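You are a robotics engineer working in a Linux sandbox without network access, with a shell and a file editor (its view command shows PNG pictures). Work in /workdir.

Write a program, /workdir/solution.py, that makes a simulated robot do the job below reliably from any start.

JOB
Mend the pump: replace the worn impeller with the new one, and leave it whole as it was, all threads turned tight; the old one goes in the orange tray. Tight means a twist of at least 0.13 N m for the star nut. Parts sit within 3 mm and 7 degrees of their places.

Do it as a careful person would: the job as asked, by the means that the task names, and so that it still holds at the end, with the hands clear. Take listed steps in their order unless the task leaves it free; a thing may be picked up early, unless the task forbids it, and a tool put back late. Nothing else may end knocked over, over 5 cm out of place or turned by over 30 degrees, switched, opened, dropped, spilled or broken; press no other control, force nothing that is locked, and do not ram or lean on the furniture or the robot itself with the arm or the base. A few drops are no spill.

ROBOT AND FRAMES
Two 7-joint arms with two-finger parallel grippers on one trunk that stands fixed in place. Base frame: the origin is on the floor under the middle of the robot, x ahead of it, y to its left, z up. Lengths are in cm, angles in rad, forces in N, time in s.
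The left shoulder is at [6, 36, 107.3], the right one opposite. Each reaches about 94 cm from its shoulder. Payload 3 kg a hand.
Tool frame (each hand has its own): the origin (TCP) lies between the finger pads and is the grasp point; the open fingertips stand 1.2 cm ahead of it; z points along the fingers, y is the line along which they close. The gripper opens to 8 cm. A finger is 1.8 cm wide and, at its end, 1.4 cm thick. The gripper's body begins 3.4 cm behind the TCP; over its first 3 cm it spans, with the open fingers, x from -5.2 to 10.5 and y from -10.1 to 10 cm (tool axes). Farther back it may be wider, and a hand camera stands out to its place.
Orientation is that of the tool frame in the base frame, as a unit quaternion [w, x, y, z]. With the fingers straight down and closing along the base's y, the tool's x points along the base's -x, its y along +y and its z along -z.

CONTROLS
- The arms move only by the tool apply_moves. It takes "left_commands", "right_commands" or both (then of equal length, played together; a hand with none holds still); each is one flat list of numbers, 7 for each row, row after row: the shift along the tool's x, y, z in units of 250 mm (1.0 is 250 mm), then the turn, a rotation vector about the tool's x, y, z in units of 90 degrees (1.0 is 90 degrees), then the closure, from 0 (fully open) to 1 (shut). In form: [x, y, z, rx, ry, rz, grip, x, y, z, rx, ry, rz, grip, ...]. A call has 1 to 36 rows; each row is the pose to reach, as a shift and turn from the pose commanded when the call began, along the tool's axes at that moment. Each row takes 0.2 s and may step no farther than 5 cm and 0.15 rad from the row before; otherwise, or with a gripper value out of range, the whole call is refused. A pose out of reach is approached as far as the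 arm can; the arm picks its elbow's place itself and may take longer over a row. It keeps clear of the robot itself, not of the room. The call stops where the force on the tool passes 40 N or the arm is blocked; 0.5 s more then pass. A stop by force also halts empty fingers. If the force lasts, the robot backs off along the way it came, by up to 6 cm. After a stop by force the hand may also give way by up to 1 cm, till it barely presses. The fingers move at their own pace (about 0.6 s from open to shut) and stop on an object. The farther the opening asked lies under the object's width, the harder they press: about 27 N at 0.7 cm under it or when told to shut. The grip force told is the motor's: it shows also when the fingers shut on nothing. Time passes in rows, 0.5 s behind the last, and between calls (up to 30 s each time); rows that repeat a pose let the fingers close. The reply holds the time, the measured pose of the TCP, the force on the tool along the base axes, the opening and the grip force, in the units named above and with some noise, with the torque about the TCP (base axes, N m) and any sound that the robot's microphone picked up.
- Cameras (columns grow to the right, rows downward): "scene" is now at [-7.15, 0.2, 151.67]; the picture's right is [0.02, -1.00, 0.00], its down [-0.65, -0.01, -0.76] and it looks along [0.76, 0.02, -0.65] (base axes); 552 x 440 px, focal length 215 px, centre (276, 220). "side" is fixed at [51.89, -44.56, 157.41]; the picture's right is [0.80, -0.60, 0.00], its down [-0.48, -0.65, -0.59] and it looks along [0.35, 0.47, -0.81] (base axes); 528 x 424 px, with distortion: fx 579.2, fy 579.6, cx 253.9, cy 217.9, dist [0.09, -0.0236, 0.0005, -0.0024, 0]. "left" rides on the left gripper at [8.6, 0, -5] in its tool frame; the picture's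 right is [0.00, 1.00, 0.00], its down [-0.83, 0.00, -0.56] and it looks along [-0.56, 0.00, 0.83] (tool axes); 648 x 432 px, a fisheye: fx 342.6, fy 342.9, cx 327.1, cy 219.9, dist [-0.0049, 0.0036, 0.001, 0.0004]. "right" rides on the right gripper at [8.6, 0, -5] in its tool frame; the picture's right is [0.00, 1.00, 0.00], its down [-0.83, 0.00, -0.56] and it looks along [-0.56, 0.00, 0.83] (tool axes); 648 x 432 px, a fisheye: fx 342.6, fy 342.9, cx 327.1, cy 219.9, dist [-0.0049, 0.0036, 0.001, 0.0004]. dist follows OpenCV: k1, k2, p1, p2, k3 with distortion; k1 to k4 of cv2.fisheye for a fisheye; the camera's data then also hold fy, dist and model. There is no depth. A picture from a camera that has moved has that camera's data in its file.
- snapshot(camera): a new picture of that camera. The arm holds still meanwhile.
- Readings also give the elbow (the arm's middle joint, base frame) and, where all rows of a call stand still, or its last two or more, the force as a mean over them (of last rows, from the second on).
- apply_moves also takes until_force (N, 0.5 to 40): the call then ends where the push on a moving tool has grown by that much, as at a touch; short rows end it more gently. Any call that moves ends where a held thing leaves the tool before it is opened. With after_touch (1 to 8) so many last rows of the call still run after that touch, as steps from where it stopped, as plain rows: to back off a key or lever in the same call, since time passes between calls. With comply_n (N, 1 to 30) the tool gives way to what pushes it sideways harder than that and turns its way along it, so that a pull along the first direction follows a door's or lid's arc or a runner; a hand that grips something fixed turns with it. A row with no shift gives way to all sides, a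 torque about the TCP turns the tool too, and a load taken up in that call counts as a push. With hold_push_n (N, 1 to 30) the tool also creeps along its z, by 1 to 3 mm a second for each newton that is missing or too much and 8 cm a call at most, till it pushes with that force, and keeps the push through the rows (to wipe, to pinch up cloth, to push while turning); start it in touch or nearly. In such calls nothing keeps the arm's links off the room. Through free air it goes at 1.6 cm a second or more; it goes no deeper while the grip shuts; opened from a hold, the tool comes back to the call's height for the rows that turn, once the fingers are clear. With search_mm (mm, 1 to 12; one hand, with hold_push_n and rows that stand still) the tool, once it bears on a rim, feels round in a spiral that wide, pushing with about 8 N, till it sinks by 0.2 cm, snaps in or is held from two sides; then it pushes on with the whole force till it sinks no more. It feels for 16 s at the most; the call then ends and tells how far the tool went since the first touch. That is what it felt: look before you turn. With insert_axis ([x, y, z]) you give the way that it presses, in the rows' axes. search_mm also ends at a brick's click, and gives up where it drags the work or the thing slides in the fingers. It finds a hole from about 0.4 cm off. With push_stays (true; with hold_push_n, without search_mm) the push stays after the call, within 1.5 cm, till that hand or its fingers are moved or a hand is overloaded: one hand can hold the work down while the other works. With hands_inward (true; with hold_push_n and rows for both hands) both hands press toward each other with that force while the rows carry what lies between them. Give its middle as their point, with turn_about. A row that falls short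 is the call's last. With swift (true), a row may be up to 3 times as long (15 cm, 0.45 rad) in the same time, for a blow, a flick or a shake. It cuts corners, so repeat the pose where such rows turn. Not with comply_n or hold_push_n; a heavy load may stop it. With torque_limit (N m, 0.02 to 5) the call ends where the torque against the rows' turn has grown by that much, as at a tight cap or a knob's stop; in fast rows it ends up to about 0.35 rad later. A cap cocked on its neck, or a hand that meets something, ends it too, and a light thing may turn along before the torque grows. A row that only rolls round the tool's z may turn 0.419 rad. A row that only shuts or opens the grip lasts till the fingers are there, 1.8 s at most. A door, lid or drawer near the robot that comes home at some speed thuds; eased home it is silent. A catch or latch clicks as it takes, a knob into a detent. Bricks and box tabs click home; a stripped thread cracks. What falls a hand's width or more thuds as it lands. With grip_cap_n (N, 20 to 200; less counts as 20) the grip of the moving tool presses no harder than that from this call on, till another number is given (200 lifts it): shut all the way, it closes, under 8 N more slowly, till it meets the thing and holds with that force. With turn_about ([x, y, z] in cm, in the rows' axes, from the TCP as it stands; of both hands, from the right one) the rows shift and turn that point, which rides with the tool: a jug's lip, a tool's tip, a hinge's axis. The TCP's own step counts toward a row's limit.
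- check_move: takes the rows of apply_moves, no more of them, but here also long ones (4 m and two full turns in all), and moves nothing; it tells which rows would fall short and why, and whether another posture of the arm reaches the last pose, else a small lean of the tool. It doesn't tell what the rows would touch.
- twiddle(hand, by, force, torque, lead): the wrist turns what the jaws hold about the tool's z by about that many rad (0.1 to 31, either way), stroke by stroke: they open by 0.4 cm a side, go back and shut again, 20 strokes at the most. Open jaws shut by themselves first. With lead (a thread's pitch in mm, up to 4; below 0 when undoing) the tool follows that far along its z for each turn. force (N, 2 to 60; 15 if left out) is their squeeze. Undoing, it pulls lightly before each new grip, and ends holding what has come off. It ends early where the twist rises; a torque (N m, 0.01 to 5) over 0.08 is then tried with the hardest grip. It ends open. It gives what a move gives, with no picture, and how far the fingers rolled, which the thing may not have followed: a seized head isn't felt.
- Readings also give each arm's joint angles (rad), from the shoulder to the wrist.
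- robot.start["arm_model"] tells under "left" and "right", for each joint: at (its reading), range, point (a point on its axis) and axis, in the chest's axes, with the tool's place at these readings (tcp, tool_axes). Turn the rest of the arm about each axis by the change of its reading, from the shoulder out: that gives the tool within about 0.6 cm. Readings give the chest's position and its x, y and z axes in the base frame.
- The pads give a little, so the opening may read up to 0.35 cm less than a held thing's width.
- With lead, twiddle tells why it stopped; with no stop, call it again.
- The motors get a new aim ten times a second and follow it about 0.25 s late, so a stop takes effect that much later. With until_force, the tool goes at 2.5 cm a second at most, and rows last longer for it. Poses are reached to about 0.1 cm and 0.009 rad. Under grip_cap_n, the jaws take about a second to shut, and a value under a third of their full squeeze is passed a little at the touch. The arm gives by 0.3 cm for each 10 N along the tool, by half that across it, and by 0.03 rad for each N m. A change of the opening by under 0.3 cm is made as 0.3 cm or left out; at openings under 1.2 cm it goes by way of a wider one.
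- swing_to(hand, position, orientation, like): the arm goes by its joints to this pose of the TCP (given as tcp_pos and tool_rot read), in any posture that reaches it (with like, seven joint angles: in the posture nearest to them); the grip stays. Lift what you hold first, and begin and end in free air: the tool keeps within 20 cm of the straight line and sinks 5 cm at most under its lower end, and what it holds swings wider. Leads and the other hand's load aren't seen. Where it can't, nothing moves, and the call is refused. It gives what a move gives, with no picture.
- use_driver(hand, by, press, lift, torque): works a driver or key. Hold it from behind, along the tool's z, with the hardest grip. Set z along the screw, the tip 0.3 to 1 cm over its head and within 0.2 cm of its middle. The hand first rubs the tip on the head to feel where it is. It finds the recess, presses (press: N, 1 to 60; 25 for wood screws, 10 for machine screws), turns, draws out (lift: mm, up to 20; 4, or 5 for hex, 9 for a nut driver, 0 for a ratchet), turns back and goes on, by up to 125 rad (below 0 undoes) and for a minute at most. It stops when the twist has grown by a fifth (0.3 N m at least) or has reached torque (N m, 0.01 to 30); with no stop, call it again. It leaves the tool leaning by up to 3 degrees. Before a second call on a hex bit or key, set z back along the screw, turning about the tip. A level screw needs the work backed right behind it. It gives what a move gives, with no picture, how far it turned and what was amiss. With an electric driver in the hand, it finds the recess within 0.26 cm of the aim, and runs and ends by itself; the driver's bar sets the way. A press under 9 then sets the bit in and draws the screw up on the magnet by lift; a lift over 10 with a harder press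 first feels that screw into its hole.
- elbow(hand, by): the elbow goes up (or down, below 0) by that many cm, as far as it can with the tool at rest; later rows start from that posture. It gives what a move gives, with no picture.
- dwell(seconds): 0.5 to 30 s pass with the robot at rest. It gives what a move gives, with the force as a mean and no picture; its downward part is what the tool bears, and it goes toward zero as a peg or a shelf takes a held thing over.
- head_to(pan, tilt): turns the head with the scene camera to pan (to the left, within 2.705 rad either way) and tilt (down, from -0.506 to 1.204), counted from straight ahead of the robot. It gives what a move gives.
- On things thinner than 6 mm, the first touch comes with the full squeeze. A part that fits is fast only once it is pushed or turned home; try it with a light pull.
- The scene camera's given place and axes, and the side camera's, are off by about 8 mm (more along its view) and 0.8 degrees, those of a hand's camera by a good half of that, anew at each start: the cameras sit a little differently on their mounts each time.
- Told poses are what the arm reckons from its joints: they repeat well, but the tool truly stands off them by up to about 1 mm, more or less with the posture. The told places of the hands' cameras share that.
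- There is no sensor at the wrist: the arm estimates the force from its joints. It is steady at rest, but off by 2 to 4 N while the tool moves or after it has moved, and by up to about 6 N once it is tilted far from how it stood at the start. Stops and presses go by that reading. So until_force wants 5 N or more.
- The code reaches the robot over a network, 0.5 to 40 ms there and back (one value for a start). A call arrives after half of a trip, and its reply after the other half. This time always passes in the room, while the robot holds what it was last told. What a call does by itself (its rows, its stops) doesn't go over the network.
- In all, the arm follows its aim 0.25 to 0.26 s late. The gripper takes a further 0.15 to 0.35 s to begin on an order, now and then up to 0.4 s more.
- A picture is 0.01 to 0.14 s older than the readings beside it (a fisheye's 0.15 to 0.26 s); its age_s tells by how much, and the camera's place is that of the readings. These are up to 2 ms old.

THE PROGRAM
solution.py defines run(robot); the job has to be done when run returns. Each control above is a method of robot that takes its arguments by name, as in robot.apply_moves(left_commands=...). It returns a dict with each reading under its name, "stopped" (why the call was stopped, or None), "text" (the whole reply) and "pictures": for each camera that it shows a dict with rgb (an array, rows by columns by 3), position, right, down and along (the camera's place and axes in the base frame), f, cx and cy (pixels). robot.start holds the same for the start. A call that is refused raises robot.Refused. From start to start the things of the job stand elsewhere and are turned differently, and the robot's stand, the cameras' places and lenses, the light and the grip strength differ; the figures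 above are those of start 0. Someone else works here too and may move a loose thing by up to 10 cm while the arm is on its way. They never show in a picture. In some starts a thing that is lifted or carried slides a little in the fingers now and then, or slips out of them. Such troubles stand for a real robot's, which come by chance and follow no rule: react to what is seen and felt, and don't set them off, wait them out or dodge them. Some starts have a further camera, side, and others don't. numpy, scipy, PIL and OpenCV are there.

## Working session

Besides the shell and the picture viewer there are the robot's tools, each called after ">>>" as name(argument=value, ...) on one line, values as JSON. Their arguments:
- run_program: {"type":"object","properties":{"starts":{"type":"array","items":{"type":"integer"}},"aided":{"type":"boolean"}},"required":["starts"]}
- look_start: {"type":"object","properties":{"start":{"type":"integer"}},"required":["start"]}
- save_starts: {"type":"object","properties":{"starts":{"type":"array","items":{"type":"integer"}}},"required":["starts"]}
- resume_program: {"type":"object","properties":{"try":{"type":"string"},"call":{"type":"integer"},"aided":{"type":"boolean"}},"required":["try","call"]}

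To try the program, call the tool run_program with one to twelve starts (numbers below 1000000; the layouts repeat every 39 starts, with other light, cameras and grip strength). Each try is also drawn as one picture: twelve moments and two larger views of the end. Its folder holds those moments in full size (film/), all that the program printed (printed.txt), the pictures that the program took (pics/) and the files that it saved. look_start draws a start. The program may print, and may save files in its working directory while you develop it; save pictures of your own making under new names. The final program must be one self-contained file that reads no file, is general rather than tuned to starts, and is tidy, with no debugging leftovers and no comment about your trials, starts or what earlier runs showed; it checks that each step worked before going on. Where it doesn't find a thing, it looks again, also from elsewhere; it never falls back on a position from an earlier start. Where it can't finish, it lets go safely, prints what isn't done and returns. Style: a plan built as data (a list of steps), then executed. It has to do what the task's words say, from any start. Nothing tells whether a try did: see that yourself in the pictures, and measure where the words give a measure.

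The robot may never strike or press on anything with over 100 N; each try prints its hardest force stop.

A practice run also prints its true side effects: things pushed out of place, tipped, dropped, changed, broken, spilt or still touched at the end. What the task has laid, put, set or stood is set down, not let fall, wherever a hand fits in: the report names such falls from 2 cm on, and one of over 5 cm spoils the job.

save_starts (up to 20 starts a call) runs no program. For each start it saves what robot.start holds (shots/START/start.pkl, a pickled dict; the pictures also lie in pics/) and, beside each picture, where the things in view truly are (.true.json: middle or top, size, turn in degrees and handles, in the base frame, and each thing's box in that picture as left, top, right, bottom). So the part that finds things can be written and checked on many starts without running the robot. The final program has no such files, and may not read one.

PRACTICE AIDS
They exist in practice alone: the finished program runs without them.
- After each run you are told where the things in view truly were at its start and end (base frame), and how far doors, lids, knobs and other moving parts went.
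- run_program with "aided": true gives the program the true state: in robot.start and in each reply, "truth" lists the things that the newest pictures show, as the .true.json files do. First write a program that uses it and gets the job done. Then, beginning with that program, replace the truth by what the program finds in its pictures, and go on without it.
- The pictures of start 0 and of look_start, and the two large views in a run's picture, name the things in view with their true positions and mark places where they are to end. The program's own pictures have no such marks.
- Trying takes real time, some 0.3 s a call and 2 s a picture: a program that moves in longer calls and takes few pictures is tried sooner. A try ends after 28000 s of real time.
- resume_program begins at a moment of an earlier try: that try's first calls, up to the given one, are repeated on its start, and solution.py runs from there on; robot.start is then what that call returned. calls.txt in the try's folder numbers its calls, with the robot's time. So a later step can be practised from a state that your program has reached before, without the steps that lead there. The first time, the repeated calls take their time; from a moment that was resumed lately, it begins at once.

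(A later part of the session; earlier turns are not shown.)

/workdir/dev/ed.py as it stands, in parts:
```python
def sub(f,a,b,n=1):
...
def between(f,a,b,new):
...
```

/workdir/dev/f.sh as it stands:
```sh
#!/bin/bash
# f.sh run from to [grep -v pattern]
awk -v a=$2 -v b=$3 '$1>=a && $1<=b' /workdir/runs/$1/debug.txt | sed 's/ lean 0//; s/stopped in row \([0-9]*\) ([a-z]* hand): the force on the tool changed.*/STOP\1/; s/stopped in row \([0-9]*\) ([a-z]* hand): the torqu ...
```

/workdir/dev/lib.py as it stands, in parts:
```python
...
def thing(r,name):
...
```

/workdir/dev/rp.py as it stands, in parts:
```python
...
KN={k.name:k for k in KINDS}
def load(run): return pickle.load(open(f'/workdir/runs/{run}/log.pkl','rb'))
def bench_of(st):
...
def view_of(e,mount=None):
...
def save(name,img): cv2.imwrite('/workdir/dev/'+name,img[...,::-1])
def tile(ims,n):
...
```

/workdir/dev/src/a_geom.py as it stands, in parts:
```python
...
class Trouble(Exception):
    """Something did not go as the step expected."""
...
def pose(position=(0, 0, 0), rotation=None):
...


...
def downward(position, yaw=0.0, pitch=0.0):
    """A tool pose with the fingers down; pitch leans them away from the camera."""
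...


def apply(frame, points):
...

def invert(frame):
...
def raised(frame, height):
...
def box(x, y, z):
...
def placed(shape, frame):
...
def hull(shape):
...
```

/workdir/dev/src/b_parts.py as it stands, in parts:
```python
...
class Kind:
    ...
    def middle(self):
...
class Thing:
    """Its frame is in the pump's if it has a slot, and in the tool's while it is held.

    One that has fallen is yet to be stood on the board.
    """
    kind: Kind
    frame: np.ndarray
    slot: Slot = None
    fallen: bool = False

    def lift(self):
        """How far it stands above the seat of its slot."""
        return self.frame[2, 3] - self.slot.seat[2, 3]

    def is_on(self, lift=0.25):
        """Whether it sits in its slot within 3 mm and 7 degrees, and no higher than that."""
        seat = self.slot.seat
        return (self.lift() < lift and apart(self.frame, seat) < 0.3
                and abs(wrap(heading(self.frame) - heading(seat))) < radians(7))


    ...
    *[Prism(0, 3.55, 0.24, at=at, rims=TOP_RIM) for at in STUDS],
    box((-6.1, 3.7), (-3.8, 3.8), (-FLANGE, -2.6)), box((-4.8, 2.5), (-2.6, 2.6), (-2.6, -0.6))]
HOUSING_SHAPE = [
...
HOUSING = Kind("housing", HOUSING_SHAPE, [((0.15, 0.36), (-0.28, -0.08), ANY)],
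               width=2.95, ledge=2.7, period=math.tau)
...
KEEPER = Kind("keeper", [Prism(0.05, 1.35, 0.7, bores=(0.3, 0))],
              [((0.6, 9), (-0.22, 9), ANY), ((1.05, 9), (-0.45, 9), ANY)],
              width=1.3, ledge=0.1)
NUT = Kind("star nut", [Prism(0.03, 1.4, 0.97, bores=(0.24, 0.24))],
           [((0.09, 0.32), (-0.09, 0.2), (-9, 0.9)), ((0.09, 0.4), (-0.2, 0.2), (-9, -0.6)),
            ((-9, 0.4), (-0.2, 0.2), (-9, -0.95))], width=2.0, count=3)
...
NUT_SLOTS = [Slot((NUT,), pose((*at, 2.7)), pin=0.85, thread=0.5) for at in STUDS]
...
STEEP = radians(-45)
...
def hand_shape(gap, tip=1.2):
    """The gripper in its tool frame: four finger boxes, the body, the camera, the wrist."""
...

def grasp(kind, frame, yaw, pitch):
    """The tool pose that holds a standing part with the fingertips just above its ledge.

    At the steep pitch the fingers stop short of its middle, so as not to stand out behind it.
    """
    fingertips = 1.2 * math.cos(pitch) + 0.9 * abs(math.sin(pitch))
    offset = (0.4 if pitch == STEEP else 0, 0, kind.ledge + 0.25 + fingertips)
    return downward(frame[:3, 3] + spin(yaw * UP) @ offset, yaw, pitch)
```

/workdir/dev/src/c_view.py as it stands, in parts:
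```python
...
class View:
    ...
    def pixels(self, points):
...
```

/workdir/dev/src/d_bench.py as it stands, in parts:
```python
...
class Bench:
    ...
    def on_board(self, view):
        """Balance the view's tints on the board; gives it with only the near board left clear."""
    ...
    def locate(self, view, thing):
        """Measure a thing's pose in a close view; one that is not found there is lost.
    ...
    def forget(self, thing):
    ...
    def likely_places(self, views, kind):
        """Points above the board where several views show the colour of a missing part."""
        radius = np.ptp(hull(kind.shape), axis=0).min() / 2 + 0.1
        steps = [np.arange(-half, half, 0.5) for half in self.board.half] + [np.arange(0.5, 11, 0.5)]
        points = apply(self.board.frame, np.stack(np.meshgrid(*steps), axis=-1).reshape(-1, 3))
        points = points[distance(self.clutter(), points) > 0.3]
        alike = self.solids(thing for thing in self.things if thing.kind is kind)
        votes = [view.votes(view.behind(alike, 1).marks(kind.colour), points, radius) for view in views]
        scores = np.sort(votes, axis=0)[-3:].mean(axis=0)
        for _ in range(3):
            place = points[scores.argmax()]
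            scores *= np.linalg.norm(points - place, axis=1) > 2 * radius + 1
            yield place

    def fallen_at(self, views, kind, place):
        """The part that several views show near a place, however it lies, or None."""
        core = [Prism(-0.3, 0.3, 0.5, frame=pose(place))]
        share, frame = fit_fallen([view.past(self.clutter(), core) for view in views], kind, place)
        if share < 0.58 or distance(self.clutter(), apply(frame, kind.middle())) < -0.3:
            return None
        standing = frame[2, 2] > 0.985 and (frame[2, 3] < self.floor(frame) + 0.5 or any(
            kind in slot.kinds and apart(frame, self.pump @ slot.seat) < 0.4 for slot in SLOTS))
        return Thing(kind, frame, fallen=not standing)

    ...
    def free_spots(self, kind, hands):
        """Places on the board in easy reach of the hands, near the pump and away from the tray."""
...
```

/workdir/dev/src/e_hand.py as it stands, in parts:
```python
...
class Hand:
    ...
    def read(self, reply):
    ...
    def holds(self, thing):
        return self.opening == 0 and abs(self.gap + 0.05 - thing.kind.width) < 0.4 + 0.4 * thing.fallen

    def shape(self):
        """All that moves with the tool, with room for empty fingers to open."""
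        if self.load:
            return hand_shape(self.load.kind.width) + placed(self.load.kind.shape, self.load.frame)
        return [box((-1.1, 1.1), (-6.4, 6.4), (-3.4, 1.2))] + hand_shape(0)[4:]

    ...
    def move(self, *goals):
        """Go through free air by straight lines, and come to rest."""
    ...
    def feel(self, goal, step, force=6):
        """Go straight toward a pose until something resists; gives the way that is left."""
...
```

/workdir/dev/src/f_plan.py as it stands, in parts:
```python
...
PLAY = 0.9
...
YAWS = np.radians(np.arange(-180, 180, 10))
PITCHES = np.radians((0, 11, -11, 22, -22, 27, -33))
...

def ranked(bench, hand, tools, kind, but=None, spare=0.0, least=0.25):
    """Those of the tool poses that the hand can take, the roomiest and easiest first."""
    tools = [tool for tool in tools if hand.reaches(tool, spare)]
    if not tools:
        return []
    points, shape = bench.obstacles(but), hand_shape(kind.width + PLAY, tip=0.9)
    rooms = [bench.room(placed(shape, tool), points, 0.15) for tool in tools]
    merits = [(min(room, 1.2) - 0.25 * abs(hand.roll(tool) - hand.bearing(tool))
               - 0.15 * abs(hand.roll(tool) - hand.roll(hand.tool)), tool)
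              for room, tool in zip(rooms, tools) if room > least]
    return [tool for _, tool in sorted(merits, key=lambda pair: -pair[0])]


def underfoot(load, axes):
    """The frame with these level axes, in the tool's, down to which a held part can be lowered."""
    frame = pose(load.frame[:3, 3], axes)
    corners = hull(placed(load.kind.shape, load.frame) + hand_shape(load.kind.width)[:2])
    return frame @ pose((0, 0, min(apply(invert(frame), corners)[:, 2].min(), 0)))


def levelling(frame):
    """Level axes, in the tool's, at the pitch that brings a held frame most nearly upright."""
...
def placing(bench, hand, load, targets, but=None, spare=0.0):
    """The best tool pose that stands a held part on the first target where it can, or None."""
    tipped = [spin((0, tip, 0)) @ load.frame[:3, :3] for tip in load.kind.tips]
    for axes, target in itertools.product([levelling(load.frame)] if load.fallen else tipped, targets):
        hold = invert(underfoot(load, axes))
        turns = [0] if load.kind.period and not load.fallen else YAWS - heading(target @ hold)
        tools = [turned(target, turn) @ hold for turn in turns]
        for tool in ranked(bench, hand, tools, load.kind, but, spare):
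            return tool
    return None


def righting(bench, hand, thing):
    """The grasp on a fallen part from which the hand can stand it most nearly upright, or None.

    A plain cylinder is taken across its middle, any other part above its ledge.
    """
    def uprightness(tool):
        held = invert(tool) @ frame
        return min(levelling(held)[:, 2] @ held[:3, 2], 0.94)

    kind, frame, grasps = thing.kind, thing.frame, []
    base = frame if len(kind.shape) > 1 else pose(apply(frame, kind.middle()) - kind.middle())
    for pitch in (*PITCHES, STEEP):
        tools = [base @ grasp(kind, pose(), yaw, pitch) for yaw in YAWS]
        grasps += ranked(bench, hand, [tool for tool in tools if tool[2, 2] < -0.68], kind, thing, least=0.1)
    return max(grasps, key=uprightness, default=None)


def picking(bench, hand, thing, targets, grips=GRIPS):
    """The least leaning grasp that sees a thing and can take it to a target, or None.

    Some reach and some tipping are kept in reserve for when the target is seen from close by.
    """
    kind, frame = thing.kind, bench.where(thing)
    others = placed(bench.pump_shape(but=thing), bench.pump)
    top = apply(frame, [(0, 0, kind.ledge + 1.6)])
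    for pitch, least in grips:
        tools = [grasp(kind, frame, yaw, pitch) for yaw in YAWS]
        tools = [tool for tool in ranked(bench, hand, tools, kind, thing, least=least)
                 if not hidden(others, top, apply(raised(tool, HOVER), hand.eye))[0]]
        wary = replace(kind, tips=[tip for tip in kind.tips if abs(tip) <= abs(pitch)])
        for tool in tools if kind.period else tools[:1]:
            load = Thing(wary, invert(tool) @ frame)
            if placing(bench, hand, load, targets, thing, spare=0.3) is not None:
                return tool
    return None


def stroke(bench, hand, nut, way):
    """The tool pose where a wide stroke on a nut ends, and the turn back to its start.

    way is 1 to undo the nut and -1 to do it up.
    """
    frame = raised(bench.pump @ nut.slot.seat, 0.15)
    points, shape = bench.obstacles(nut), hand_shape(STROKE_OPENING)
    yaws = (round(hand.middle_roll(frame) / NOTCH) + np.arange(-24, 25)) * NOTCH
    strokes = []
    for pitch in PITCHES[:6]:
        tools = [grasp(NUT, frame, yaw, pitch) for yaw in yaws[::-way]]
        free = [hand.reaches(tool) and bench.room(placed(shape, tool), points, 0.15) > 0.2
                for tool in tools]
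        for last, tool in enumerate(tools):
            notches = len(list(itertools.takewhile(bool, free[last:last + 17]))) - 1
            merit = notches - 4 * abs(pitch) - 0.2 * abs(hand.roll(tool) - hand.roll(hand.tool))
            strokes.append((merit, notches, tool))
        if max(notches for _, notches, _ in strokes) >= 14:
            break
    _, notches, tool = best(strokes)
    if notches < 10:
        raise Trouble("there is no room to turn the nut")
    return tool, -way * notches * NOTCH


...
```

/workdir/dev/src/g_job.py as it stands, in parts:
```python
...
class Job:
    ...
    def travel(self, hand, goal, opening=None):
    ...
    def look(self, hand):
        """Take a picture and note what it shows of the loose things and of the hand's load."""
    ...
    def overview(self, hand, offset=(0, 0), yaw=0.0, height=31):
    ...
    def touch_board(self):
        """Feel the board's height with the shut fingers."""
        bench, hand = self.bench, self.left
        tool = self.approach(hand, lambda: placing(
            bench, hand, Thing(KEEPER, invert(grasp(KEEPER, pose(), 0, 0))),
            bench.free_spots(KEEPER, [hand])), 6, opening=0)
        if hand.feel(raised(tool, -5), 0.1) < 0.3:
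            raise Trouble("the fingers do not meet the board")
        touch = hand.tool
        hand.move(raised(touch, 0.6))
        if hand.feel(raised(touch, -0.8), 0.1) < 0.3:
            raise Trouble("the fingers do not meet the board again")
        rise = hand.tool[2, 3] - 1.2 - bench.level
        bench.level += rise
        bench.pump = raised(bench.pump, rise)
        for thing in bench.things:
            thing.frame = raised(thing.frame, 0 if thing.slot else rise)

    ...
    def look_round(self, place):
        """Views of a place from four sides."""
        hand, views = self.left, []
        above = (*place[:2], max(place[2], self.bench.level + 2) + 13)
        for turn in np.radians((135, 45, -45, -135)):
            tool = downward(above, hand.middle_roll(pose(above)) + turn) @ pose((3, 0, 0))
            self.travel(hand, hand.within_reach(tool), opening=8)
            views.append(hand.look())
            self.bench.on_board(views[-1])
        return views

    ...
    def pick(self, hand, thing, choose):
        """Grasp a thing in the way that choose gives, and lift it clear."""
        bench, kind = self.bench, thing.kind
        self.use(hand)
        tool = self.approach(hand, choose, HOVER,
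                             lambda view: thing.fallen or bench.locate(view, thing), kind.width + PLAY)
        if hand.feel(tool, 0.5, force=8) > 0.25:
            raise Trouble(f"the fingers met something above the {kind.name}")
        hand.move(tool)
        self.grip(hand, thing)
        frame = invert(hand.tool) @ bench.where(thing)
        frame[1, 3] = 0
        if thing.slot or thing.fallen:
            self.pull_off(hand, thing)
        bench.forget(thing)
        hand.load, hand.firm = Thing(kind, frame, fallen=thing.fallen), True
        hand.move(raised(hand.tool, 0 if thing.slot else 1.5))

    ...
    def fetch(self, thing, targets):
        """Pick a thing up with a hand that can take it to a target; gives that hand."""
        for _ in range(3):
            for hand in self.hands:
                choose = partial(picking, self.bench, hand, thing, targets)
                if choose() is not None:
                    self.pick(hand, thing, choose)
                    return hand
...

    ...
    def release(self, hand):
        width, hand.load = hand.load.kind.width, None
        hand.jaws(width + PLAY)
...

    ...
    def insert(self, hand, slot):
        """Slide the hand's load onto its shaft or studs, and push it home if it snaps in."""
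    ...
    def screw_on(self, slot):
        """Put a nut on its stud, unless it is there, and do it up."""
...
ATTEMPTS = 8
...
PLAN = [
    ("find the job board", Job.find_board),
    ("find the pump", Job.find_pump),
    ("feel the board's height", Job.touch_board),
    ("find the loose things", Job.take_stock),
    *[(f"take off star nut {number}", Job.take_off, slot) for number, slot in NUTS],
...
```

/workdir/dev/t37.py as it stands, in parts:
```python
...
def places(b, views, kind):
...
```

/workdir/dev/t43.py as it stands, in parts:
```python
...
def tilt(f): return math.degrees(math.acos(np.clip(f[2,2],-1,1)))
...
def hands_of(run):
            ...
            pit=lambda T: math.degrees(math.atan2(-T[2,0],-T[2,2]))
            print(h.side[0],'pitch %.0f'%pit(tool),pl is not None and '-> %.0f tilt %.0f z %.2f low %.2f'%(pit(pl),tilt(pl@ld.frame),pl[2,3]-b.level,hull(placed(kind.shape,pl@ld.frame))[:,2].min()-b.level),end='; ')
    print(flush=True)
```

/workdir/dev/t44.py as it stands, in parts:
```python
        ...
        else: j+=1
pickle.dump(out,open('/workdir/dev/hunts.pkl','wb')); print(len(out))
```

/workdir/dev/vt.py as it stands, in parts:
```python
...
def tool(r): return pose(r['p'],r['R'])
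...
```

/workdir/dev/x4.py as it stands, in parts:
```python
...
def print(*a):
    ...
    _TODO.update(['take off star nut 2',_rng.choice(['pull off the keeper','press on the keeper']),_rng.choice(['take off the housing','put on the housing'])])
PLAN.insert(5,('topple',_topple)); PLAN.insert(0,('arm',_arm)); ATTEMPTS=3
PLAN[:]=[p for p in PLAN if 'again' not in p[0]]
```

```bash
cd /workdir; python3 - <<'E'
exec(open('dev/ed.py').read())
sub('b_parts.py','''    One that has fallen is yet to be stood on the board.
    """
    kind: Kind
    frame: np.ndarray
    slot: Slot = None
    fallen: bool = False
''','''    One that has fallen is yet to be stood on the board; if it lies on its head, it is
    held by its foot.
    """
    kind: Kind
    frame: np.ndarray
    slot: Slot = None
    fallen: bool = False
    on_its_head: bool = False

    @property
    def width(self):
        return 2 * self.kind.shape[0].radius if self.on_its_head else self.kind.width
''')
sub('b_parts.py','''def grasp(kind, frame, yaw, pitch):
    """The tool pose that holds a standing part with the fingertips just above its ledge.
''','''def grasp(ledge, frame, yaw, pitch):
    """The tool pose that holds a standing part with the fingertips just above a ledge.
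''')
sub('b_parts.py','kind.ledge + 0.25 + fingertips','ledge + 0.25 + fingertips')
sub('f_plan.py','grasp(kind, frame, yaw, pitch)','grasp(kind.ledge, frame, yaw, pitch)')
sub('f_plan.py','grasp(NUT, frame','grasp(NUT.ledge, frame')
sub('g_job.py','grasp(KEEPER, pose()','grasp(KEEPER.ledge, pose()')
sub('f_plan.py','def ranked(bench, hand, tools, kind,','def ranked(bench, hand, tools, width,')
sub('f_plan.py','hand_shape(kind.width + PLAY, tip=0.9)','hand_shape(width + PLAY, tip=0.9)')
sub('f_plan.py','hand_shape(load.kind.width)','hand_shape(load.width)')
sub('f_plan.py','ranked(bench, hand, tools, load.kind, but, spare)','ranked(bench, hand, tools, load.width, but, spare)')
sub('f_plan.py','ranked(bench, hand, tools, kind, thing, least=least)','ranked(bench, hand, tools, kind.width, thing, least=least)')
between('f_plan.py','def righting(','def picking(','''def righting(bench, hand, thing):
    """The grasp on a fallen part from which the hand can stand it most nearly upright, or None."""
    def uprightness(tool):
        held = invert(tool) @ frame
        return min(levelling(held)[:, 2] @ held[:3, 2], 0.94)

    kind, frame, grasps = thing.kind, thing.frame, []
    if len(kind.shape) == 1:
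        base, ledges = pose(apply(frame, kind.middle())), [-0.95] + [-0.3] * int(abs(frame[2, 2]) > 0.9)
    elif thing.on_its_head:
        base, ledges = frame @ downward((0, 0, 0)), [-1.5]
    else:
        base, ledges = frame, [kind.ledge]
    for ledge, pitch in itertools.product(ledges, (*PITCHES, STEEP, -STEEP)):
        tools = [base @ grasp(ledge, pose(), yaw, pitch) for yaw in YAWS]
        grasps += ranked(bench, hand, [tool for tool in tools if tool[2, 2] < -0.68], thing.width, least=0.1)
    return max(grasps, key=uprightness, default=None)


''')
sub('e_hand.py','thing.kind.width) < 0.4','thing.width) < 0.4')
sub('e_hand.py','hand_shape(self.load.kind.width)','hand_shape(self.load.width)')
sub('g_job.py','''bench.locate(view, thing), kind.width + PLAY)
        if hand.feel(tool, 0.5, force=8) > 0.25:
            raise Trouble(f"the fingers met something above the {kind.name}")
        hand.move(tool)
''','''bench.locate(view, thing), thing.width + PLAY)
        short = hand.feel(tool, 0.5, force=8)
        if short > (1.1 if thing.fallen else 0.25):
            raise Trouble(f"the fingers met something above the {kind.name}")
        hand.move(raised(tool, short + 0.05) if thing.fallen and hand.stopped else tool)
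''')
sub('g_job.py','Thing(kind, frame, fallen=thing.fallen), True','replace(thing, frame=frame, slot=None), True')
sub('g_job.py','hand.load.kind.width, None','hand.load.width, None')
sub('d_bench.py','Thing(kind, frame, fallen=not standing)','Thing(kind, frame, fallen=not standing, on_its_head=frame[2, 2] < -0.3)')
sub('d_bench.py','axis=0).min() / 2 + 0.1','axis=0).mean() / 2')
sub('d_bench.py','''        for _ in range(3):
            place = points[scores.argmax()]
            scores *= np.linalg.norm(points - place, axis=1) > 2 * radius + 1
            yield place
''','''        places = []
        while scores.max() > 0.42 and len(places) < 3:
            places.append(points[scores.argmax()])
            scores *= np.linalg.norm(points - places[-1], axis=1) > 2 * radius + 1
        return places
''')
sub('g_job.py','''        hand, views = self.left, []
        above = (*place[:2], max(place[2], self.bench.level + 2) + 13)
''','''        bench, hand, views = self.bench, self.left, []
        x, y, z = apply(bench.board.back, place)
        above = apply(bench.board.frame, (min(x, bench.board.half[0] - 9), y, max(z, 2) + 13))
''')
sub('g_job.py','self.bench.on_board(views[-1])','bench.on_board(views[-1])')
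E
grep -n "kind.width\|\.width" dev/src/*.py | cut -c1-150
cat > dev/t46.py <<'E'
_a=sys.argv[1:] if 'sys' in dir() else __import__('sys').argv[1:]
__import__('sys').argv[1:]=[]
exec(open('/workdir/dev/t43.py').read())
S=pickle.load(open('/workdir/dev/hunts.pkl','rb'))
for k in map(int,_a):
    s=S[k]; b=bench_of(s['pics'][0]['state']); kind=KN[s['name']]; c=np.array(s['seen']['centre']); vs=[]
    for e in s['pics']:
        v,h=view_of(e); b.on_board(v); vs.append(v)
    P=b.likely_places(vs[:4],kind); print(k,s['name'][:4],s['seen']['tilt'],c[2],[round(float(np.linalg.norm(p-c)),1) for p in P],end=' ')
    cache='/tmp/th%d.pkl'%k
    if os.path.exists(cache): f=pickle.load(open(cache,'rb')); th=Thing(kind,f,fallen=True,on_its_head=f[2,2]<-0.3)
    else:
        th=b.fallen_at(vs[:4] if kind is HOUSING else vs[4:],kind,P[0])
        if th: pickle.dump(th.frame,open(cache,'wb'))
    if th and th.fallen:
        b.things.append(th)
        for h in hands_of(s['run']):
            t=time.time(); tool=righting(b,h,th)
            if tool is None: print(h.side[0],None,end=' '); continue
            ld=replace(th,frame=invert(tool)@th.frame); b.forget(th); pl=placing(b,h,ld,b.free_spots(kind,[h])); b.things.append(th)
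            pit=lambda T: math.degrees(math.atan2(-T[2,0],-T[2,2]))
            print(h.side[0],'pitch %.0f side %.0f z %.1f'%(pit(tool),math.degrees(math.asin(tool[2,1])),tool[2,3]-c[2]),pl is not None and '-> %.0f tilt %.0f z %.2f low %.2f'%(pit(pl),tilt(pl@ld.frame),pl[2,3]-b.level,hull(placed(kind.shape,pl@ld.frame))[:,2].min()-b.level),'%.0fs'%(time.time()-t),end='; ')
    print(flush=True)
E
python3 - <<'E'
import pickle
S=pickle.load(open('/workdir/dev/hunts.pkl','rb'))
print([(k,s['run'][9:],s['seen']['tilt'],s['seen']['centre'][2]) for k,s in enumerate(S) if s['name']=='keeper'])
E
export OMP_NUM_THREADS=1 OPENBLAS_NUM_THREADS=1; python3 dev/t46.py 4 38 54 28 69 12 > /tmp/a.txt 2>&1 & python3 dev/t46.py 68 75 24 46 80 20 36 > /tmp/b.txt 2>&1; wait; cat /tmp/a.txt /tmp/b.txt
```

```text
dev/src/b_parts.py:57:        return 2 * self.kind.shape[0].radius if self.on_its_head else self.kind.width
dev/src/e_hand.py:60:        return self.opening == 0 and abs(self.gap + 0.05 - thing.width) < 0.4 + 0.4 * thing.fallen
dev/src/e_hand.py:65:            return hand_shape(self.load.width) + placed(self.load.kind.shape, self.load.frame)
dev/src/f_plan.py:31:    corners = hull(placed(load.kind.shape, load.frame) + hand_shape(load.width)[:2])
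dev/src/f_plan.py:48:        for tool in ranked(bench, hand, tools, load.width, but, spare):
dev/src/f_plan.py:68:        grasps += ranked(bench, hand, [tool for tool in tools if tool[2, 2] < -0.68], thing.width, least=0.1)
dev/src/f_plan.py:82:        tools = [tool for tool in ranked(bench, hand, tools, kind.width, thing, least=least)
dev/src/g_job.py:202:                             lambda view: thing.fallen or bench.locate(view, thing), thing.width + PLAY)
dev/src/g_job.py:262:        width, hand.load = hand.load.width, None
dev/src/g_job.py:344:                      lambda view: bench.locate(view, nut), NUT.width + PLAY)
[(2, '1', 90, 75.8), (3, '1', 0, 75.8), (10, '25', 0, 80.6), (11, '25', 0, 80.6), (12, '25', 0, 80.6), (18, '3', 0, 80.6), (19, '3', 0, 80.6), (20, '3', 0, 80.6), (21, '3', 0, 80.6), (34, '42', 90, 75.8), (35, '42', 90, 75.8), (36, '42', 90, 75.8), (37, '42', 0, 75.8), (46, '44', 0, 78.2), (47, '44', 0, 78.2), (59, '50', 90, 75.8), (60, '50', 0, 75.8), (69, '51', 0, 78.2), (70, '51', 0, 78.2), (77, '56', 180, 75.8), (78, '56', 90, 75.8), (79, '56', 90, 75.8), (80, '56', 134, 76.0)]
4 hous 180 77.4 [1.3] sh0.93 t180 l pitch 27 side -0 z 2.7 -> -45 tilt 108 z 5.50 low -0.00 1s; r None 
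38 hous 150 77.6 [1.4] sh0.87 t150 l pitch 16 side -8 z 2.6 -> -45 tilt 90 z 5.80 low 0.00 1s; r None 
54 hous 146 77.7 [0.9] sh0.92 t146 l pitch 15 side 16 z 2.4 -> -45 tilt 90 z 5.80 low 0.00 1s; r pitch 38 side -21 z 2.3 -> -45 tilt 124 z 5.53 low 0.00 0s; 
28 hous 1 83.2 [0.8] sh0.92 t1 l pitch -1 side 1 z 1.8 -> 0 tilt 0 z 4.15 low 0.00 1s; r pitch 22 side 1 z 2.1 -> 22 tilt 0 z 4.40 low 0.00 0s; 
69 keep 0 78.2 [1.3] sh0.84 t3 l None r None 
12 keep 0 80.6 [0.9] sh0.83 t1 l pitch 0 side 0 z 0.6 -> 0 tilt 1 z 1.20 low 0.05 1s; r None 
68 hous 146 77.7 [0.9] sh0.92 t146 l pitch -18 side 22 z 2.5 -> 27 tilt 108 z 6.63 low -0.00 1s; r None 
75 hous 146 77.7 [1.0] sh0.90 t146 l pitch -3 side -17 z 2.3 -> -45 tilt 108 z 6.29 low -0.00 1s; r None 
24 hous 65 80.6 [1.3] sh0.88 t65 l pitch 40 side -26 z 1.0 -> -22 tilt 0 z 4.40 low 0.00 0s; r pitch -8 side -45 z 1.0 -> 27 tilt 18 z 5.23 low 0.00 0s; 
46 keep 0 78.2 [1.3] sh0.92 t2 l None r None 
80 keep 134 76.0 [0.6] sh0.90 t133 l pitch 27 side 0 z 0.8 -> -45 tilt 62 z 1.48 low 0.32 2s; r pitch 27 side 0 z 0.8 -> -45 tilt 62 z 1.48 low 0.32 1s; 
20 keep 0 80.6 [0.9] sh0.87 t3 l pitch 0 side 0 z 0.6 -> -0 tilt 3 z 1.21 low 0.02 1s; r None 
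36 keep 90 75.8 [0.3] sh0.81 t86 l pitch 27 side 0 z 0.8 -> -45 tilt 16 z 1.48 low 0.43 1s; r None 
```

```bash
cd /workdir; python3 - <<'E'
exec(open('/workdir/dev/rp.py').read())
S=pickle.load(open('/workdir/dev/hunts.pkl','rb')); ims=[]
for k in (46,69):
    s=S[k]; R=100; b=bench_of(s['pics'][0]['state'])
    print(apply(invert(b.pump),s['seen']['centre']).round(1))
    for e in s['pics'][4:]:
        v,h=view_of(e); c=np.round(v.pixels(np.array(s['seen']['centre']))).astype(int)
        img=np.pad(v.rgb,((R*3,R*3),(R*3,R*3),(0,0)))[c[1]+2*R:c[1]+4*R,c[0]+2*R:c[0]+4*R]
        ims.append(cv2.resize(np.clip(255*(img/200)**0.7,0,255).astype(np.uint8),(330,330),interpolation=cv2.INTER_CUBIC))
save('v.png',tile(ims,4))
E
```

```text
[-4.7  1.1 -1.5]
[-4.7 -1.1 -1.4]
```

View /workdir/dev/v.png

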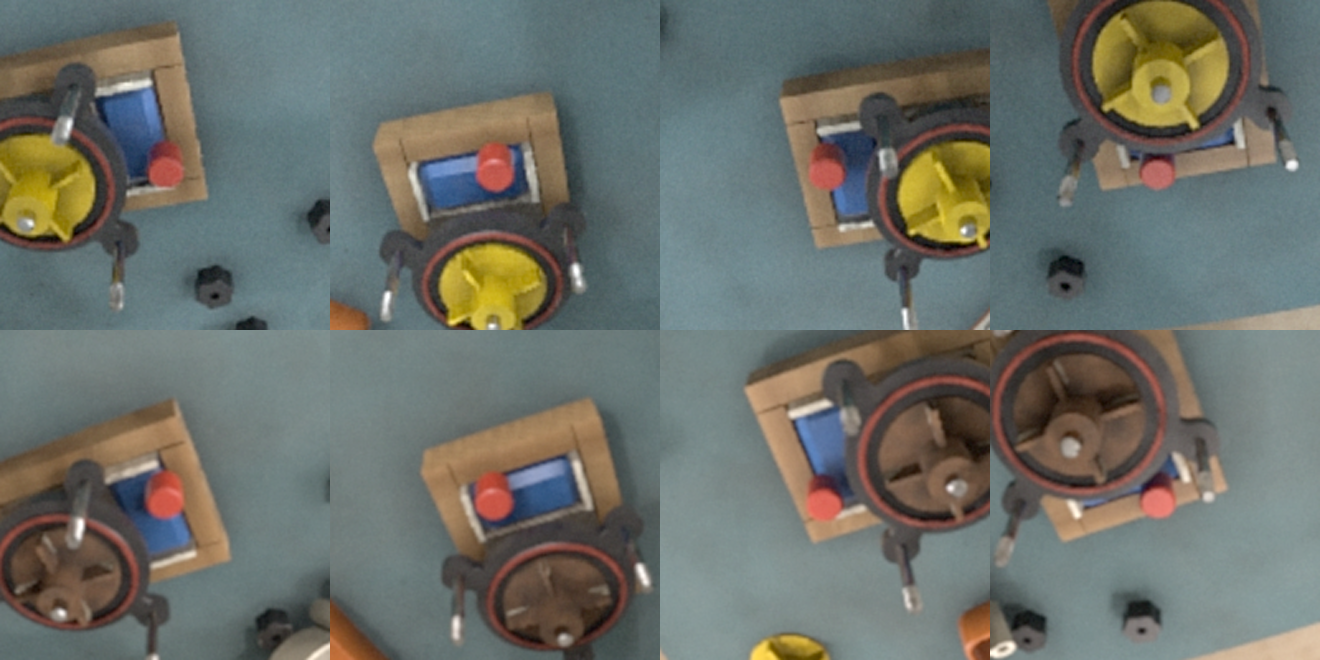

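```bash
cd /workdir; python3 - <<'E'
exec(open('dev/ed.py').read())
sub('b_parts.py','''box((-4.8, 2.5), (-2.6, 2.6), (-2.6, -0.6))]''','''box((-5.2, 2.5), (-2.6, 2.6), (-2.6, -2.1)),
    box((-2.6, 2.5), (-2.6, 2.6), (-2.1, -0.6))]''')
sub('f_plan.py','''        base, ledges = pose(apply(frame, kind.middle())), [-0.95] + [-0.3] * int(abs(frame[2, 2]) > 0.9)
    elif thing.on_its_head:
        base, ledges = frame @ downward((0, 0, 0)), [-1.5]
    else:
        base, ledges = frame, [kind.ledge]
    for ledge, pitch in itertools.product(ledges, (*PITCHES, STEEP, -STEEP)):
''','''        base, ledge = pose(apply(frame, kind.middle())), -0.9
    elif thing.on_its_head:
        base, ledge = frame @ downward((0, 0, 0)), -1.5
    else:
        base, ledge = frame, kind.ledge
    for pitch in (*PITCHES, STEEP, -STEEP):
''')
E
export OMP_NUM_THREADS=1 OPENBLAS_NUM_THREADS=1; python3 dev/t46.py 69 12 46 80 20 36 34 78; python3 dev/t43.py 3 6 25 21 30 33 12 19
cat > dev/x5.py <<'E'
exec_x4=True
E
python3 - <<'E'
s=open('/workdir/dev/x4.py').read()
s=s[:s.index("PLAN.insert(5")]+'''_P=list(PLAN); _by=lambda t: next(p for p in _P if p[0]==t)
def _tilts(job):
    job.travel(job.left,job.overview(job.left),opening=8); job.look(job.left)
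    _bi.print([(t['tilt'],t['centre'][2]) for t in _TRUTH[0] if t['name']=='star nut'],end=' ')
def _turn(job):
    try: job.screw_on(NUT_SLOTS[0]); _bi.print('TIGHT',end=' ')
    except Trouble as e: _bi.print('FAILED',e,end=' ')
PLAN[:]=_P[:5]+[('topple',_topple),('screw',_turn),('tilts',_tilts)]; ATTEMPTS=2
'''
open('/workdir/dev/x5.py','w').write(s)
E
dev/build.sh dev dev/x5.py
```

```text
69 keep 0 78.2 [0.9] l pitch 11 side 0 z 0.7 -> 10 tilt 2 z 1.40 low 0.02 1s; r pitch 22 side 0 z 0.8 -> 22 tilt 2 z 1.50 low 0.02 0s; 
12 keep 0 80.6 [0.9] l pitch 0 side 0 z 0.7 -> 0 tilt 1 z 1.25 low 0.04 0s; r None 
46 keep 0 78.2 [0.4] l pitch 11 side 0 z 0.7 -> 9 tilt 1 z 1.40 low 0.04 1s; r None 
80 keep 134 76.0 [0.6] l pitch 27 side 0 z 0.8 -> -45 tilt 62 z 1.48 low 0.30 1s; r pitch 27 side 0 z 0.8 -> -45 tilt 62 z 1.48 low 0.30 1s; 
20 keep 0 80.6 [0.9] l pitch 0 side 0 z 0.6 -> -0 tilt 3 z 1.25 low 0.02 1s; r None 
36 keep 90 75.8 [0.3] l pitch 27 side 0 z 0.8 -> -45 tilt 16 z 1.48 low 0.41 1s; r None 
34 keep 90 75.8 [0.5] sh0.75 t88 l pitch 27 side 0 z 0.8 -> -45 tilt 18 z 1.48 low 0.40 1s; r None 
78 keep 90 75.8 [0.3] sh0.91 t91 l pitch 11 side 0 z 0.7 -> -45 tilt 35 z 1.48 low 0.16 1s; r pitch 0 side 0 z 0.6 -> -45 tilt 46 z 1.48 low 0.15 1s; 
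3 star 90 [1.0, 13.0] sh0.77 t88 True 7s l pitch -11 -> -45 tilt 58 z 1.76 low 0.00; r pitch -11 -> -45 tilt 58 z 1.76 low 0.00; 
6 star 90 [0.4, 14.7] sh0.87 t90 True 7s l pitch 0 -> -45 tilt 49 z 1.56 low 0.00; r pitch -11 -> -45 tilt 59 z 1.76 low 0.00; 
25 star 90 [0.5, 10.6] sh0.69 t91 True 7s l pitch -45 -> 27 tilt 47 z 1.80 low 0.00; r pitch -45 -> 27 tilt 47 z 1.80 low 0.00; 
21 star 0 [0.4] sh0.72 t4 True 7s l pitch 11 -> 7 tilt 0 z 1.41 low 0.02; r None 
30 star 0 [0.4] sh0.71 t2 True 8s l pitch 0 -> 1 tilt 1 z 1.26 low 0.02; r pitch 0 -> 1 tilt 0 z 1.26 low 0.03; 
33 keep 0 [0.3] sh0.84 t1 True 11s l pitch -11 -> -12 tilt 0 z 1.40 low 0.05; r pitch 22 -> 22 tilt 1 z 1.50 low 0.04; 
12 star 0 [0.5] sh0.66 t2 True 9s l None r None 
19 star 90 [0.5] sh0.70 t88 True 9s l None r None 
1835 solution.py
```

>>> run_program(starts=[25,39,46,49,1], aided=true)

```text
start 25: the program ran to its end; ended at 294 s after 119 calls; force stops 0; side effects: none; picture: runs/031_start25/film.png
truly, at the start (base frame, cm): new impeller middle [69.8, -6.1, 76.1], turned 142.0 degrees; pump housing middle [81.5, 11.0, 82.0], turned -90.0 degrees; star nut middle [86.2, 11.0, 83.1], turned -90.0 degrees; star nut middle [79.6, 14.4, 83.1], turned -90.0 degrees; star nut middle [79.6, 7.5, 83.1], turned -90.0 degrees; pump scrap top [86.5, -8.5, 75.5], turned -90.0 degrees; drain pump motor middle [82.1, 11.0, 79.2], turned -90.0 degrees; pump job board middle [79.5, 11.0, 75.5], turned -90.0 degrees; orange tray middle [86.5, -8.5, 76.3], turned -90.0 degrees
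truly, at the end (base frame, cm): new impeller middle [69.8, -6.1, 76.1], turned 142.0 degrees; pump housing middle [81.5, 10.9, 82.0], turned -90.0 degrees; star nut middle [86.2, 10.9, 83.1], turned -90.0 degrees; star nut middle [79.6, 14.4, 83.1], turned -90.0 degrees; star nut middle [67.5, 28.3, 75.8], turned -114.0 degrees; pump scrap top [86.5, -8.5, 75.5], turned -90.0 degrees
|topple 90f/90@76 286(fingers missed star nut) Not done:; end t=294 real=460 cpu=36 rss=249

start 39: the program ran to its end; ended at 742 s after 430 calls; force stops 0; side effects: none; picture: runs/031_start39/film.png
truly, at the start (base frame, cm): new impeller middle [79.4, 12.8, 76.1], turned -102.0 degrees; pump housing middle [76.5, 1.0, 82.0], turned -90.0 degrees; impeller keeper middle [77.0, 1.0, 82.4], turned -90.0 degrees; star nut middle [81.2, 1.0, 83.1], turned -90.0 degrees; star nut middle [74.6, 4.4, 83.1], turned -90.0 degrees; star nut middle [74.6, -2.4, 83.1], turned -90.0 degrees; pump scrap top [81.5, -18.5, 75.5], turned -90.0 degrees; drain pump motor middle [77.1, 1.0, 79.2], turned -90.0 degrees; pump job board middle [74.5, 1.0, 75.5], turned -90.0 degrees
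truly, at the end (base frame, cm): new impeller middle [79.4, 12.8, 76.1], turned -102.0 degrees; pump housing middle [76.5, 1.0, 82.0], turned -90.0 degrees; impeller keeper middle [77.0, 1.0, 82.4], turned -90.0 degrees; star nut middle [81.2, 1.0, 83.1], turned -90.0 degrees; star nut middle [74.6, 4.4, 83.1], turned -90.0 degrees; star nut middle [74.6, -2.5, 83.1], turned -16.0 degrees; pump scrap top [81.5, -18.5, 75.5], turned -90.0 degrees
|topple 91f/90@76 3/180@76 FAILED the nut does not come to bear [(0, 83.1), (0, 83.1), (180, 83.1)] end t=742 real=1381 cpu=59 rss=249

start 46: the program ran to its end; ended at 735 s after 430 calls; force stops 0; side effects: none; picture: runs/031_start46/film.png
truly, at the start (base frame, cm): new impeller middle [71.2, 2.3, 76.1], turned 99.0 degrees; pump housing middle [76.5, 11.0, 82.0], turned -90.0 degrees; star nut middle [81.2, 11.0, 83.1], turned -90.0 degrees; star nut middle [74.6, 14.4, 83.1], turned -90.0 degrees; star nut middle [74.6, 7.6, 83.1], turned -90.0 degrees; pump scrap top [81.5, -8.5, 75.5], turned -90.0 degrees; drain pump motor middle [77.1, 11.0, 79.2], turned -90.0 degrees; pump job board middle [74.5, 11.0, 75.5], turned -90.0 degrees
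truly, at the end (base frame, cm): new impeller middle [71.1, 2.3, 76.1], turned 99.0 degrees; pump housing middle [76.4, 11.0, 82.0], turned -90.0 degrees; impeller keeper middle [76.9, 11.0, 82.4], turned -90.0 degrees; star nut middle [81.1, 11.0, 83.1], turned -90.0 degrees; star nut middle [74.5, 14.4, 83.1], turned -90.0 degrees; star nut middle [74.5, 7.5, 83.1], turned 57.0 degrees; pump scrap top [81.4, -8.5, 75.5], turned -90.0 degrees
|topple 90f/90@76 3/180@76 FAILED the nut does not come to bear [(0, 83.1), (0, 83.1), (180, 83.1)] end t=735 real=1472 cpu=62 rss=255

start 49: the program ran to its end; ended at 715 s after 432 calls; force stops 0; side effects: none; picture: runs/031_start49/film.png
truly, at the start (base frame, cm): new impeller middle [63.1, 4.9, 76.1], turned 41.0 degrees; pump housing middle [76.5, 11.0, 82.0], turned -90.0 degrees; impeller keeper middle [77.0, 11.0, 82.4], turned -90.0 degrees; star nut middle [81.2, 11.0, 83.1], turned -90.0 degrees; star nut middle [74.6, 14.4, 83.1], turned -90.0 degrees; star nut middle [74.6, 7.5, 83.1], turned -90.0 degrees; pump scrap top [83.1, -3.4, 75.5], turned 141.0 degrees; orange tray middle [83.1, -3.4, 76.3], turned 141.0 degrees; drain pump motor middle [77.1, 11.0, 79.2], turned -90.0 degrees; pump job board middle [74.5, 11.0, 75.5], turned -90.0 degrees
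truly, at the end (base frame, cm): new impeller middle [63.1, 4.9, 76.1], turned 41.0 degrees; pump housing middle [76.5, 10.9, 82.0], turned -90.0 degrees; impeller keeper middle [77.0, 10.9, 82.4], turned -90.0 degrees; star nut middle [81.2, 10.9, 83.1], turned -90.0 degrees; star nut middle [74.6, 14.4, 83.1], turned -90.0 degrees; star nut middle [74.5, 7.5, 83.1], turned -7.0 degrees; pump scrap top [83.1, -3.4, 75.5], turned 141.0 degrees
|topple 92f/90@76 3/180@76 FAILED the nut does not come to bear [(0, 83.1), (0, 83.1), (180, 83.1)] end t=715 real=1328 cpu=59 rss=249

start 1: the program ran to its end; ended at 757 s after 428 calls; force stops 0; side effects: none; picture: runs/031_start1/film.png
truly, at the start (base frame, cm): new impeller middle [67.6, -1.9, 76.1], turned 120.0 degrees; pump housing middle [76.5, 16.0, 82.0], turned -90.0 degrees; impeller keeper middle [77.0, 16.0, 82.4], turned -90.0 degrees; star nut middle [81.2, 16.0, 83.1], turned -90.0 degrees; star nut middle [74.6, 19.4, 83.1], turned -90.0 degrees; star nut middle [74.6, 12.5, 83.1], turned -90.0 degrees; pump scrap top [83.2, 3.1, 75.5], turned -97.0 degrees; drain pump motor middle [77.1, 16.0, 79.2], turned -90.0 degrees
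truly, at the end (base frame, cm): new impeller middle [67.5, -1.9, 76.1], turned 120.0 degrees; pump housing middle [76.4, 16.0, 82.0], turned -90.0 degrees; impeller keeper middle [76.9, 15.9, 82.4], turned -90.0 degrees; star nut middle [81.1, 15.9, 83.1], turned -90.0 degrees; star nut middle [74.5, 19.4, 83.1], turned -90.0 degrees; star nut middle [74.5, 12.5, 83.1], turned -24.0 degrees; pump scrap top [83.1, 3.1, 75.5], turned -97.0 degrees
|topple 91f/90@76 3/180@76 FAILED the nut does not come to bear [(0, 83.1), (0, 83.1), (180, 83.1)] end t=757 real=1500 cpu=58 rss=250
```

```bash
cd /workdir; dev/f.sh 031_start25 270 290 "fit_fallen" | tail -12; for r in 39 46; do awk '/## screw/{f=1} f' runs/031_start$r/debug.txt | grep -v " pic \|things" | sed -n 14,36p | cut -c1-150; echo; done; python3 - <<'E'
exec(open('/workdir/dev/rp.py').read())
for run in sorted(glob.glob('/workdir/runs/028_*'))+sorted(glob.glob('/workdir/runs/027_*'))[:8]+sorted(glob.glob('/workdir/runs/031_*')):
    L=load(os.path.basename(run))['log']; out=[]; last=None
    for i,e in enumerate(L):
        if 'pic' in e: last=e
        if e['step'].startswith('screw') and e['name']=='apply_moves' and e['kw'].get('until_force')==6 and last:
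            for h,side in zip(last['state']['hands'],('left','right')):
                if h['load'] and side+'_commands' in e['kw']:
                    j=i
                    while 'until_force' in L[j+1].get('kw',{}) or 'search_mm' in L[j+1].get('kw',{}): j+=1
                    T=pose(L[j][side+'_tcp_pos'],h['tool'][:3,:3]); z=(T@h['load'][1])[2,3]-last['state']['pump'][2,3]-2.7
                    nxt=[x for x in L[j:] if 'pic' in x][1]['state']['things']; new=[t for t in nxt if t[2] and t[2]>=3][-1]
                    out.append('%.2f%s/%.2f'%(z,'s' if L[j]['stopped'] else '',new[1][2,3]-2.7))
    print(run[-12:],*out)
E
```

```text
  278.4   109 l n2 [74.51, 21.23, 80.58] yaw 80 lean 11 gap 2.88 F [1.5, 0.5, 0.4]  
  279.1   110 l n1 [74.51, 21.23, 80.59] yaw 80 lean 11 gap 2.88 F [1.5, 0.4, 0.3]  
  279.1 pic 111
  279.1     fit is_shadow [0.013, -0.017, 0.0, -0.0] [0.77]
  279.1     things oran(87,-9) new (70,-6) star(67,28)
  281.9   112 l n3 [74.65, 21.25, 80.71] yaw 80 lean 11 gap 2.88 F [1.1, -0.1, -0.4]  
  284.0   113 l n8 [74.54, 21.24, 76.73] yaw 80 lean 11 gap 2.88 F [2.0, -0.9, 1.7] UF8 
  285.1   114 l n3 [74.52, 21.25, 76.76] yaw 80 lean 11 gap 2.88 F [1.7, -0.9, 0.9]  
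  286.2   115 l n1 [74.53, 21.24, 76.76] yaw 80 lean 11 gap 0.0 F [1.8, -1.2, 1.0]  
  286.2 ##   trouble: the fingers missed the star nut
  286.2 ## Not done: topple; screw; tilts
  288.3   116 l n8 [74.48, 21.17, 91.07] yaw 80 lean 11 gap 0.0 F [0.9, -0.4, 0.3]  
  381.3     fit refit_pump [-0.005, 0.01, 0.053, -0.001] [0.76]
  384.2   160 l n3 [74.65, -2.42, 85.66] yaw 30 lean 0 gap 2.0 F [-0.7, 2.4, -2.8]  
  386.6   161 l n9 [74.57, -2.37, 84.05] yaw 30 lean 0 gap 2.0 F [1.5, 0.3, -1.5] {'until_force': 6} 
  388.0   162 l n1 [74.6, -2.37, 83.96] yaw 30 lean 0 gap 2.9 F [-0.7, 1.4, -2.9]  
  389.3   163 l n4 [74.59, -2.37, 88.0] yaw 30 lean 0 gap 2.9 F [-2.0, 1.3, -1.0]  
  389.3     fit refit_pump [-0.008, -0.009, -0.014, -0.001] [0.69]
  389.3     fit in_its_slot [0.002, 0.003, -0.09, 0.0] [0.38]
  389.3     fit in_its_slot [0.004, -0.004, -0.159, 0.0] [0.46]
  389.3     fit in_its_slot [0.002, 0.005, 0.058, 0.0] [0.32]
  389.3     fit in_its_slot [0.007, -0.011, -0.038, 0.0] [0.65]
  396.1   165 l n20 [74.53, -2.45, 87.95] yaw -110 lean 0 gap 2.9 F [-1.2, 0.8, -0.7]  
  398.8   166 l n11 [74.6, -2.44, 88.03] yaw -168 lean 0 gap 2.9 F [0.8, 1.3, -0.5]  
  398.8     fit refit_pump [-0.028, -0.032, -0.074, 0.002] [0.75]
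  398.8     fit in_its_slot [0.002, -0.01, -0.058, -0.0] [0.56]
  398.8     fit in_its_slot [0.003, -0.001, -0.22, -0.0] [0.51]
  398.8     fit in_its_slot [0.001, -0.004, -0.001, -0.0] [0.21]
  398.8     fit in_its_slot [0.004, -0.006, -0.065, 0.0] [0.21]
  402.2   168 l n3 [74.57, -2.41, 87.95] yaw -168 lean 0 gap 2.9 F [0.1, 1.0, -0.9]  
  403.5   169 l n1 [74.57, -2.42, 87.95] yaw -168 lean 0 gap 2.4 F [0.2, 1.0, -0.9]  
  404.6   170 l n3 [74.6, -2.42, 86.34] yaw -168 lean 0 gap 2.4 F [1.7, 1.5, -0.7]  
  406.5   171 l n7 [74.52, -2.4, 83.95] yaw -168 lean 0 gap 2.4 F [0.3, 1.0, 0.8] {'until_force': 8} 
  410.1   172 l n15 [74.56, -2.54, 83.97] yaw -72 lean 0 gap 2.4 F [-0.5, 1.3, -1.0]  
  410.8   173 l n1 [74.54, -2.58, 83.98] yaw -78 lean 0 gap 2.4 F [-0.7, 0.1, -1.2]  

  378.2     fit refit_pump [0.013, -0.017, 0.017, -0.004] [0.81]
  381.3   159 l n3 [74.45, 7.69, 85.8] yaw 30 lean 1 gap 1.96 F [-2.2, -0.5, 0.2]  
  383.4   160 l n9 [74.55, 7.56, 84.77] yaw 30 lean 0 gap 1.96 F [-3.6, 0.5, -0.7] {'until_force': 6} stopped in row 8 (left hand): the force on the t
  384.7   161 l n4 [74.44, 7.57, 84.08] yaw 30 lean 0 gap 1.96 F [0.6, -3.0, 1.8] {'until_force': 8} 
  386.2   162 l n1 [74.44, 7.57, 84.05] yaw 30 lean 0 gap 2.94 F [-1.4, -0.3, 1.1]  
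  387.6   163 l n4 [74.42, 7.64, 88.0] yaw 30 lean 0 gap 2.94 F [-2.0, 0.5, -1.2]  
  387.6     fit refit_pump [0.001, 0.007, -0.007, -0.0] [0.69]
  387.6     fit in_its_slot [-0.019, 0.031, 0.023, -0.0] [0.32]
  387.6     fit in_its_slot [-0.024, 0.03, -0.14, -0.0] [0.42]
  387.6     fit in_its_slot [-0.01, 0.013, -0.009, 0.0] [0.34]
  387.6     fit in_its_slot [-0.005, 0.004, -0.041, -0.0] [0.5]
  394.2   165 l n20 [74.48, 7.7, 88.1] yaw -110 lean 0 gap 2.94 F [-2.7, -0.1, 0.1]  
  396.9   166 l n11 [74.43, 7.63, 88.08] yaw -168 lean 0 gap 2.94 F [-2.0, 0.8, -0.7]  
  396.9     fit refit_pump [-0.016, 0.01, -0.006, 0.001] [0.78]
  396.9     fit in_its_slot [0.0, -0.011, -0.033, 0.0] [0.64]
  396.9     fit in_its_slot [0.005, -0.013, -0.178, 0.0] [0.55]
  396.9     fit in_its_slot [0.002, -0.014, 0.039, 0.0] [0.32]
  396.9     fit in_its_slot [0.004, -0.014, -0.027, -0.0] [0.37]
  400.2   168 l n3 [74.54, 7.64, 88.07] yaw -168 lean 0 gap 2.94 F [-3.2, -0.6, -0.9]  
  401.2   169 l n1 [74.54, 7.64, 88.07] yaw -168 lean 0 gap 2.46 F [-3.2, -0.5, -0.8]  
  402.3   170 l n3 [74.42, 7.62, 86.59] yaw -168 lean 1 gap 2.46 F [-1.8, 0.5, 0.1]  
  404.2   171 l n7 [74.47, 7.59, 84.02] yaw -168 lean 0 gap 2.46 F [-2.9, 0.0, -0.6] {'until_force': 8} 
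  407.7   172 l n15 [74.55, 7.71, 84.11] yaw -72 lean 0 gap 2.46 F [-2.0, -0.1, -0.2]  

028_start232 0.40s/0.48 0.43s/0.45 0.42/0.45
028_start233 0.40/0.44 0.68s/0.44 0.45s/0.42
028_start234 0.42s/0.44 0.46s/0.45 0.42/0.43
028_start235 0.51s/0.47 0.44s/0.45 0.46s/0.44
028_start236 0.48s/0.44 0.43s/0.44 0.43s/0.42
028_start237
028_start238 0.32s/0.44 0.42s/0.45 0.38s/0.43
028_start239 0.70s/0.47 0.50s/0.45 0.48s/0.43
028_start240 0.41s/0.43 0.42s/0.47 0.39/0.43
028_start241 0.36s/0.42 0.45s/0.49 0.60s/0.46
028_start242 0.46s/0.50 0.39s/0.44 0.47s/0.43
028_start243 0.44s/0.46 0.50s/0.48 0.43s/0.44
027_start213 0.43s/0.49 0.57s/0.44 0.37/0.43
027_start220 0.39s/0.38 0.43s/0.48 0.39s/0.46
027_start222 0.37s/0.43 0.45s/0.47 0.40s/0.42
027_start223 0.39s/0.43 0.47s/0.47 0.43s/0.43
027_start224 0.32s/0.44 0.43s/0.44 0.41s/0.40
027_start225 0.46s/0.48 0.42s/0.45 0.37s/0.45
027_start226 0.43s/0.47 0.44s/0.49 0.41s/0.47
027_start227 0.43s/0.42 0.42s/0.46 0.38/0.40
s/031_start1 0.08/-0.03
/031_start25
/031_start39 0.25/-0.04
/031_start46 0.13/-0.04
/031_start49 0.06/-0.06
```

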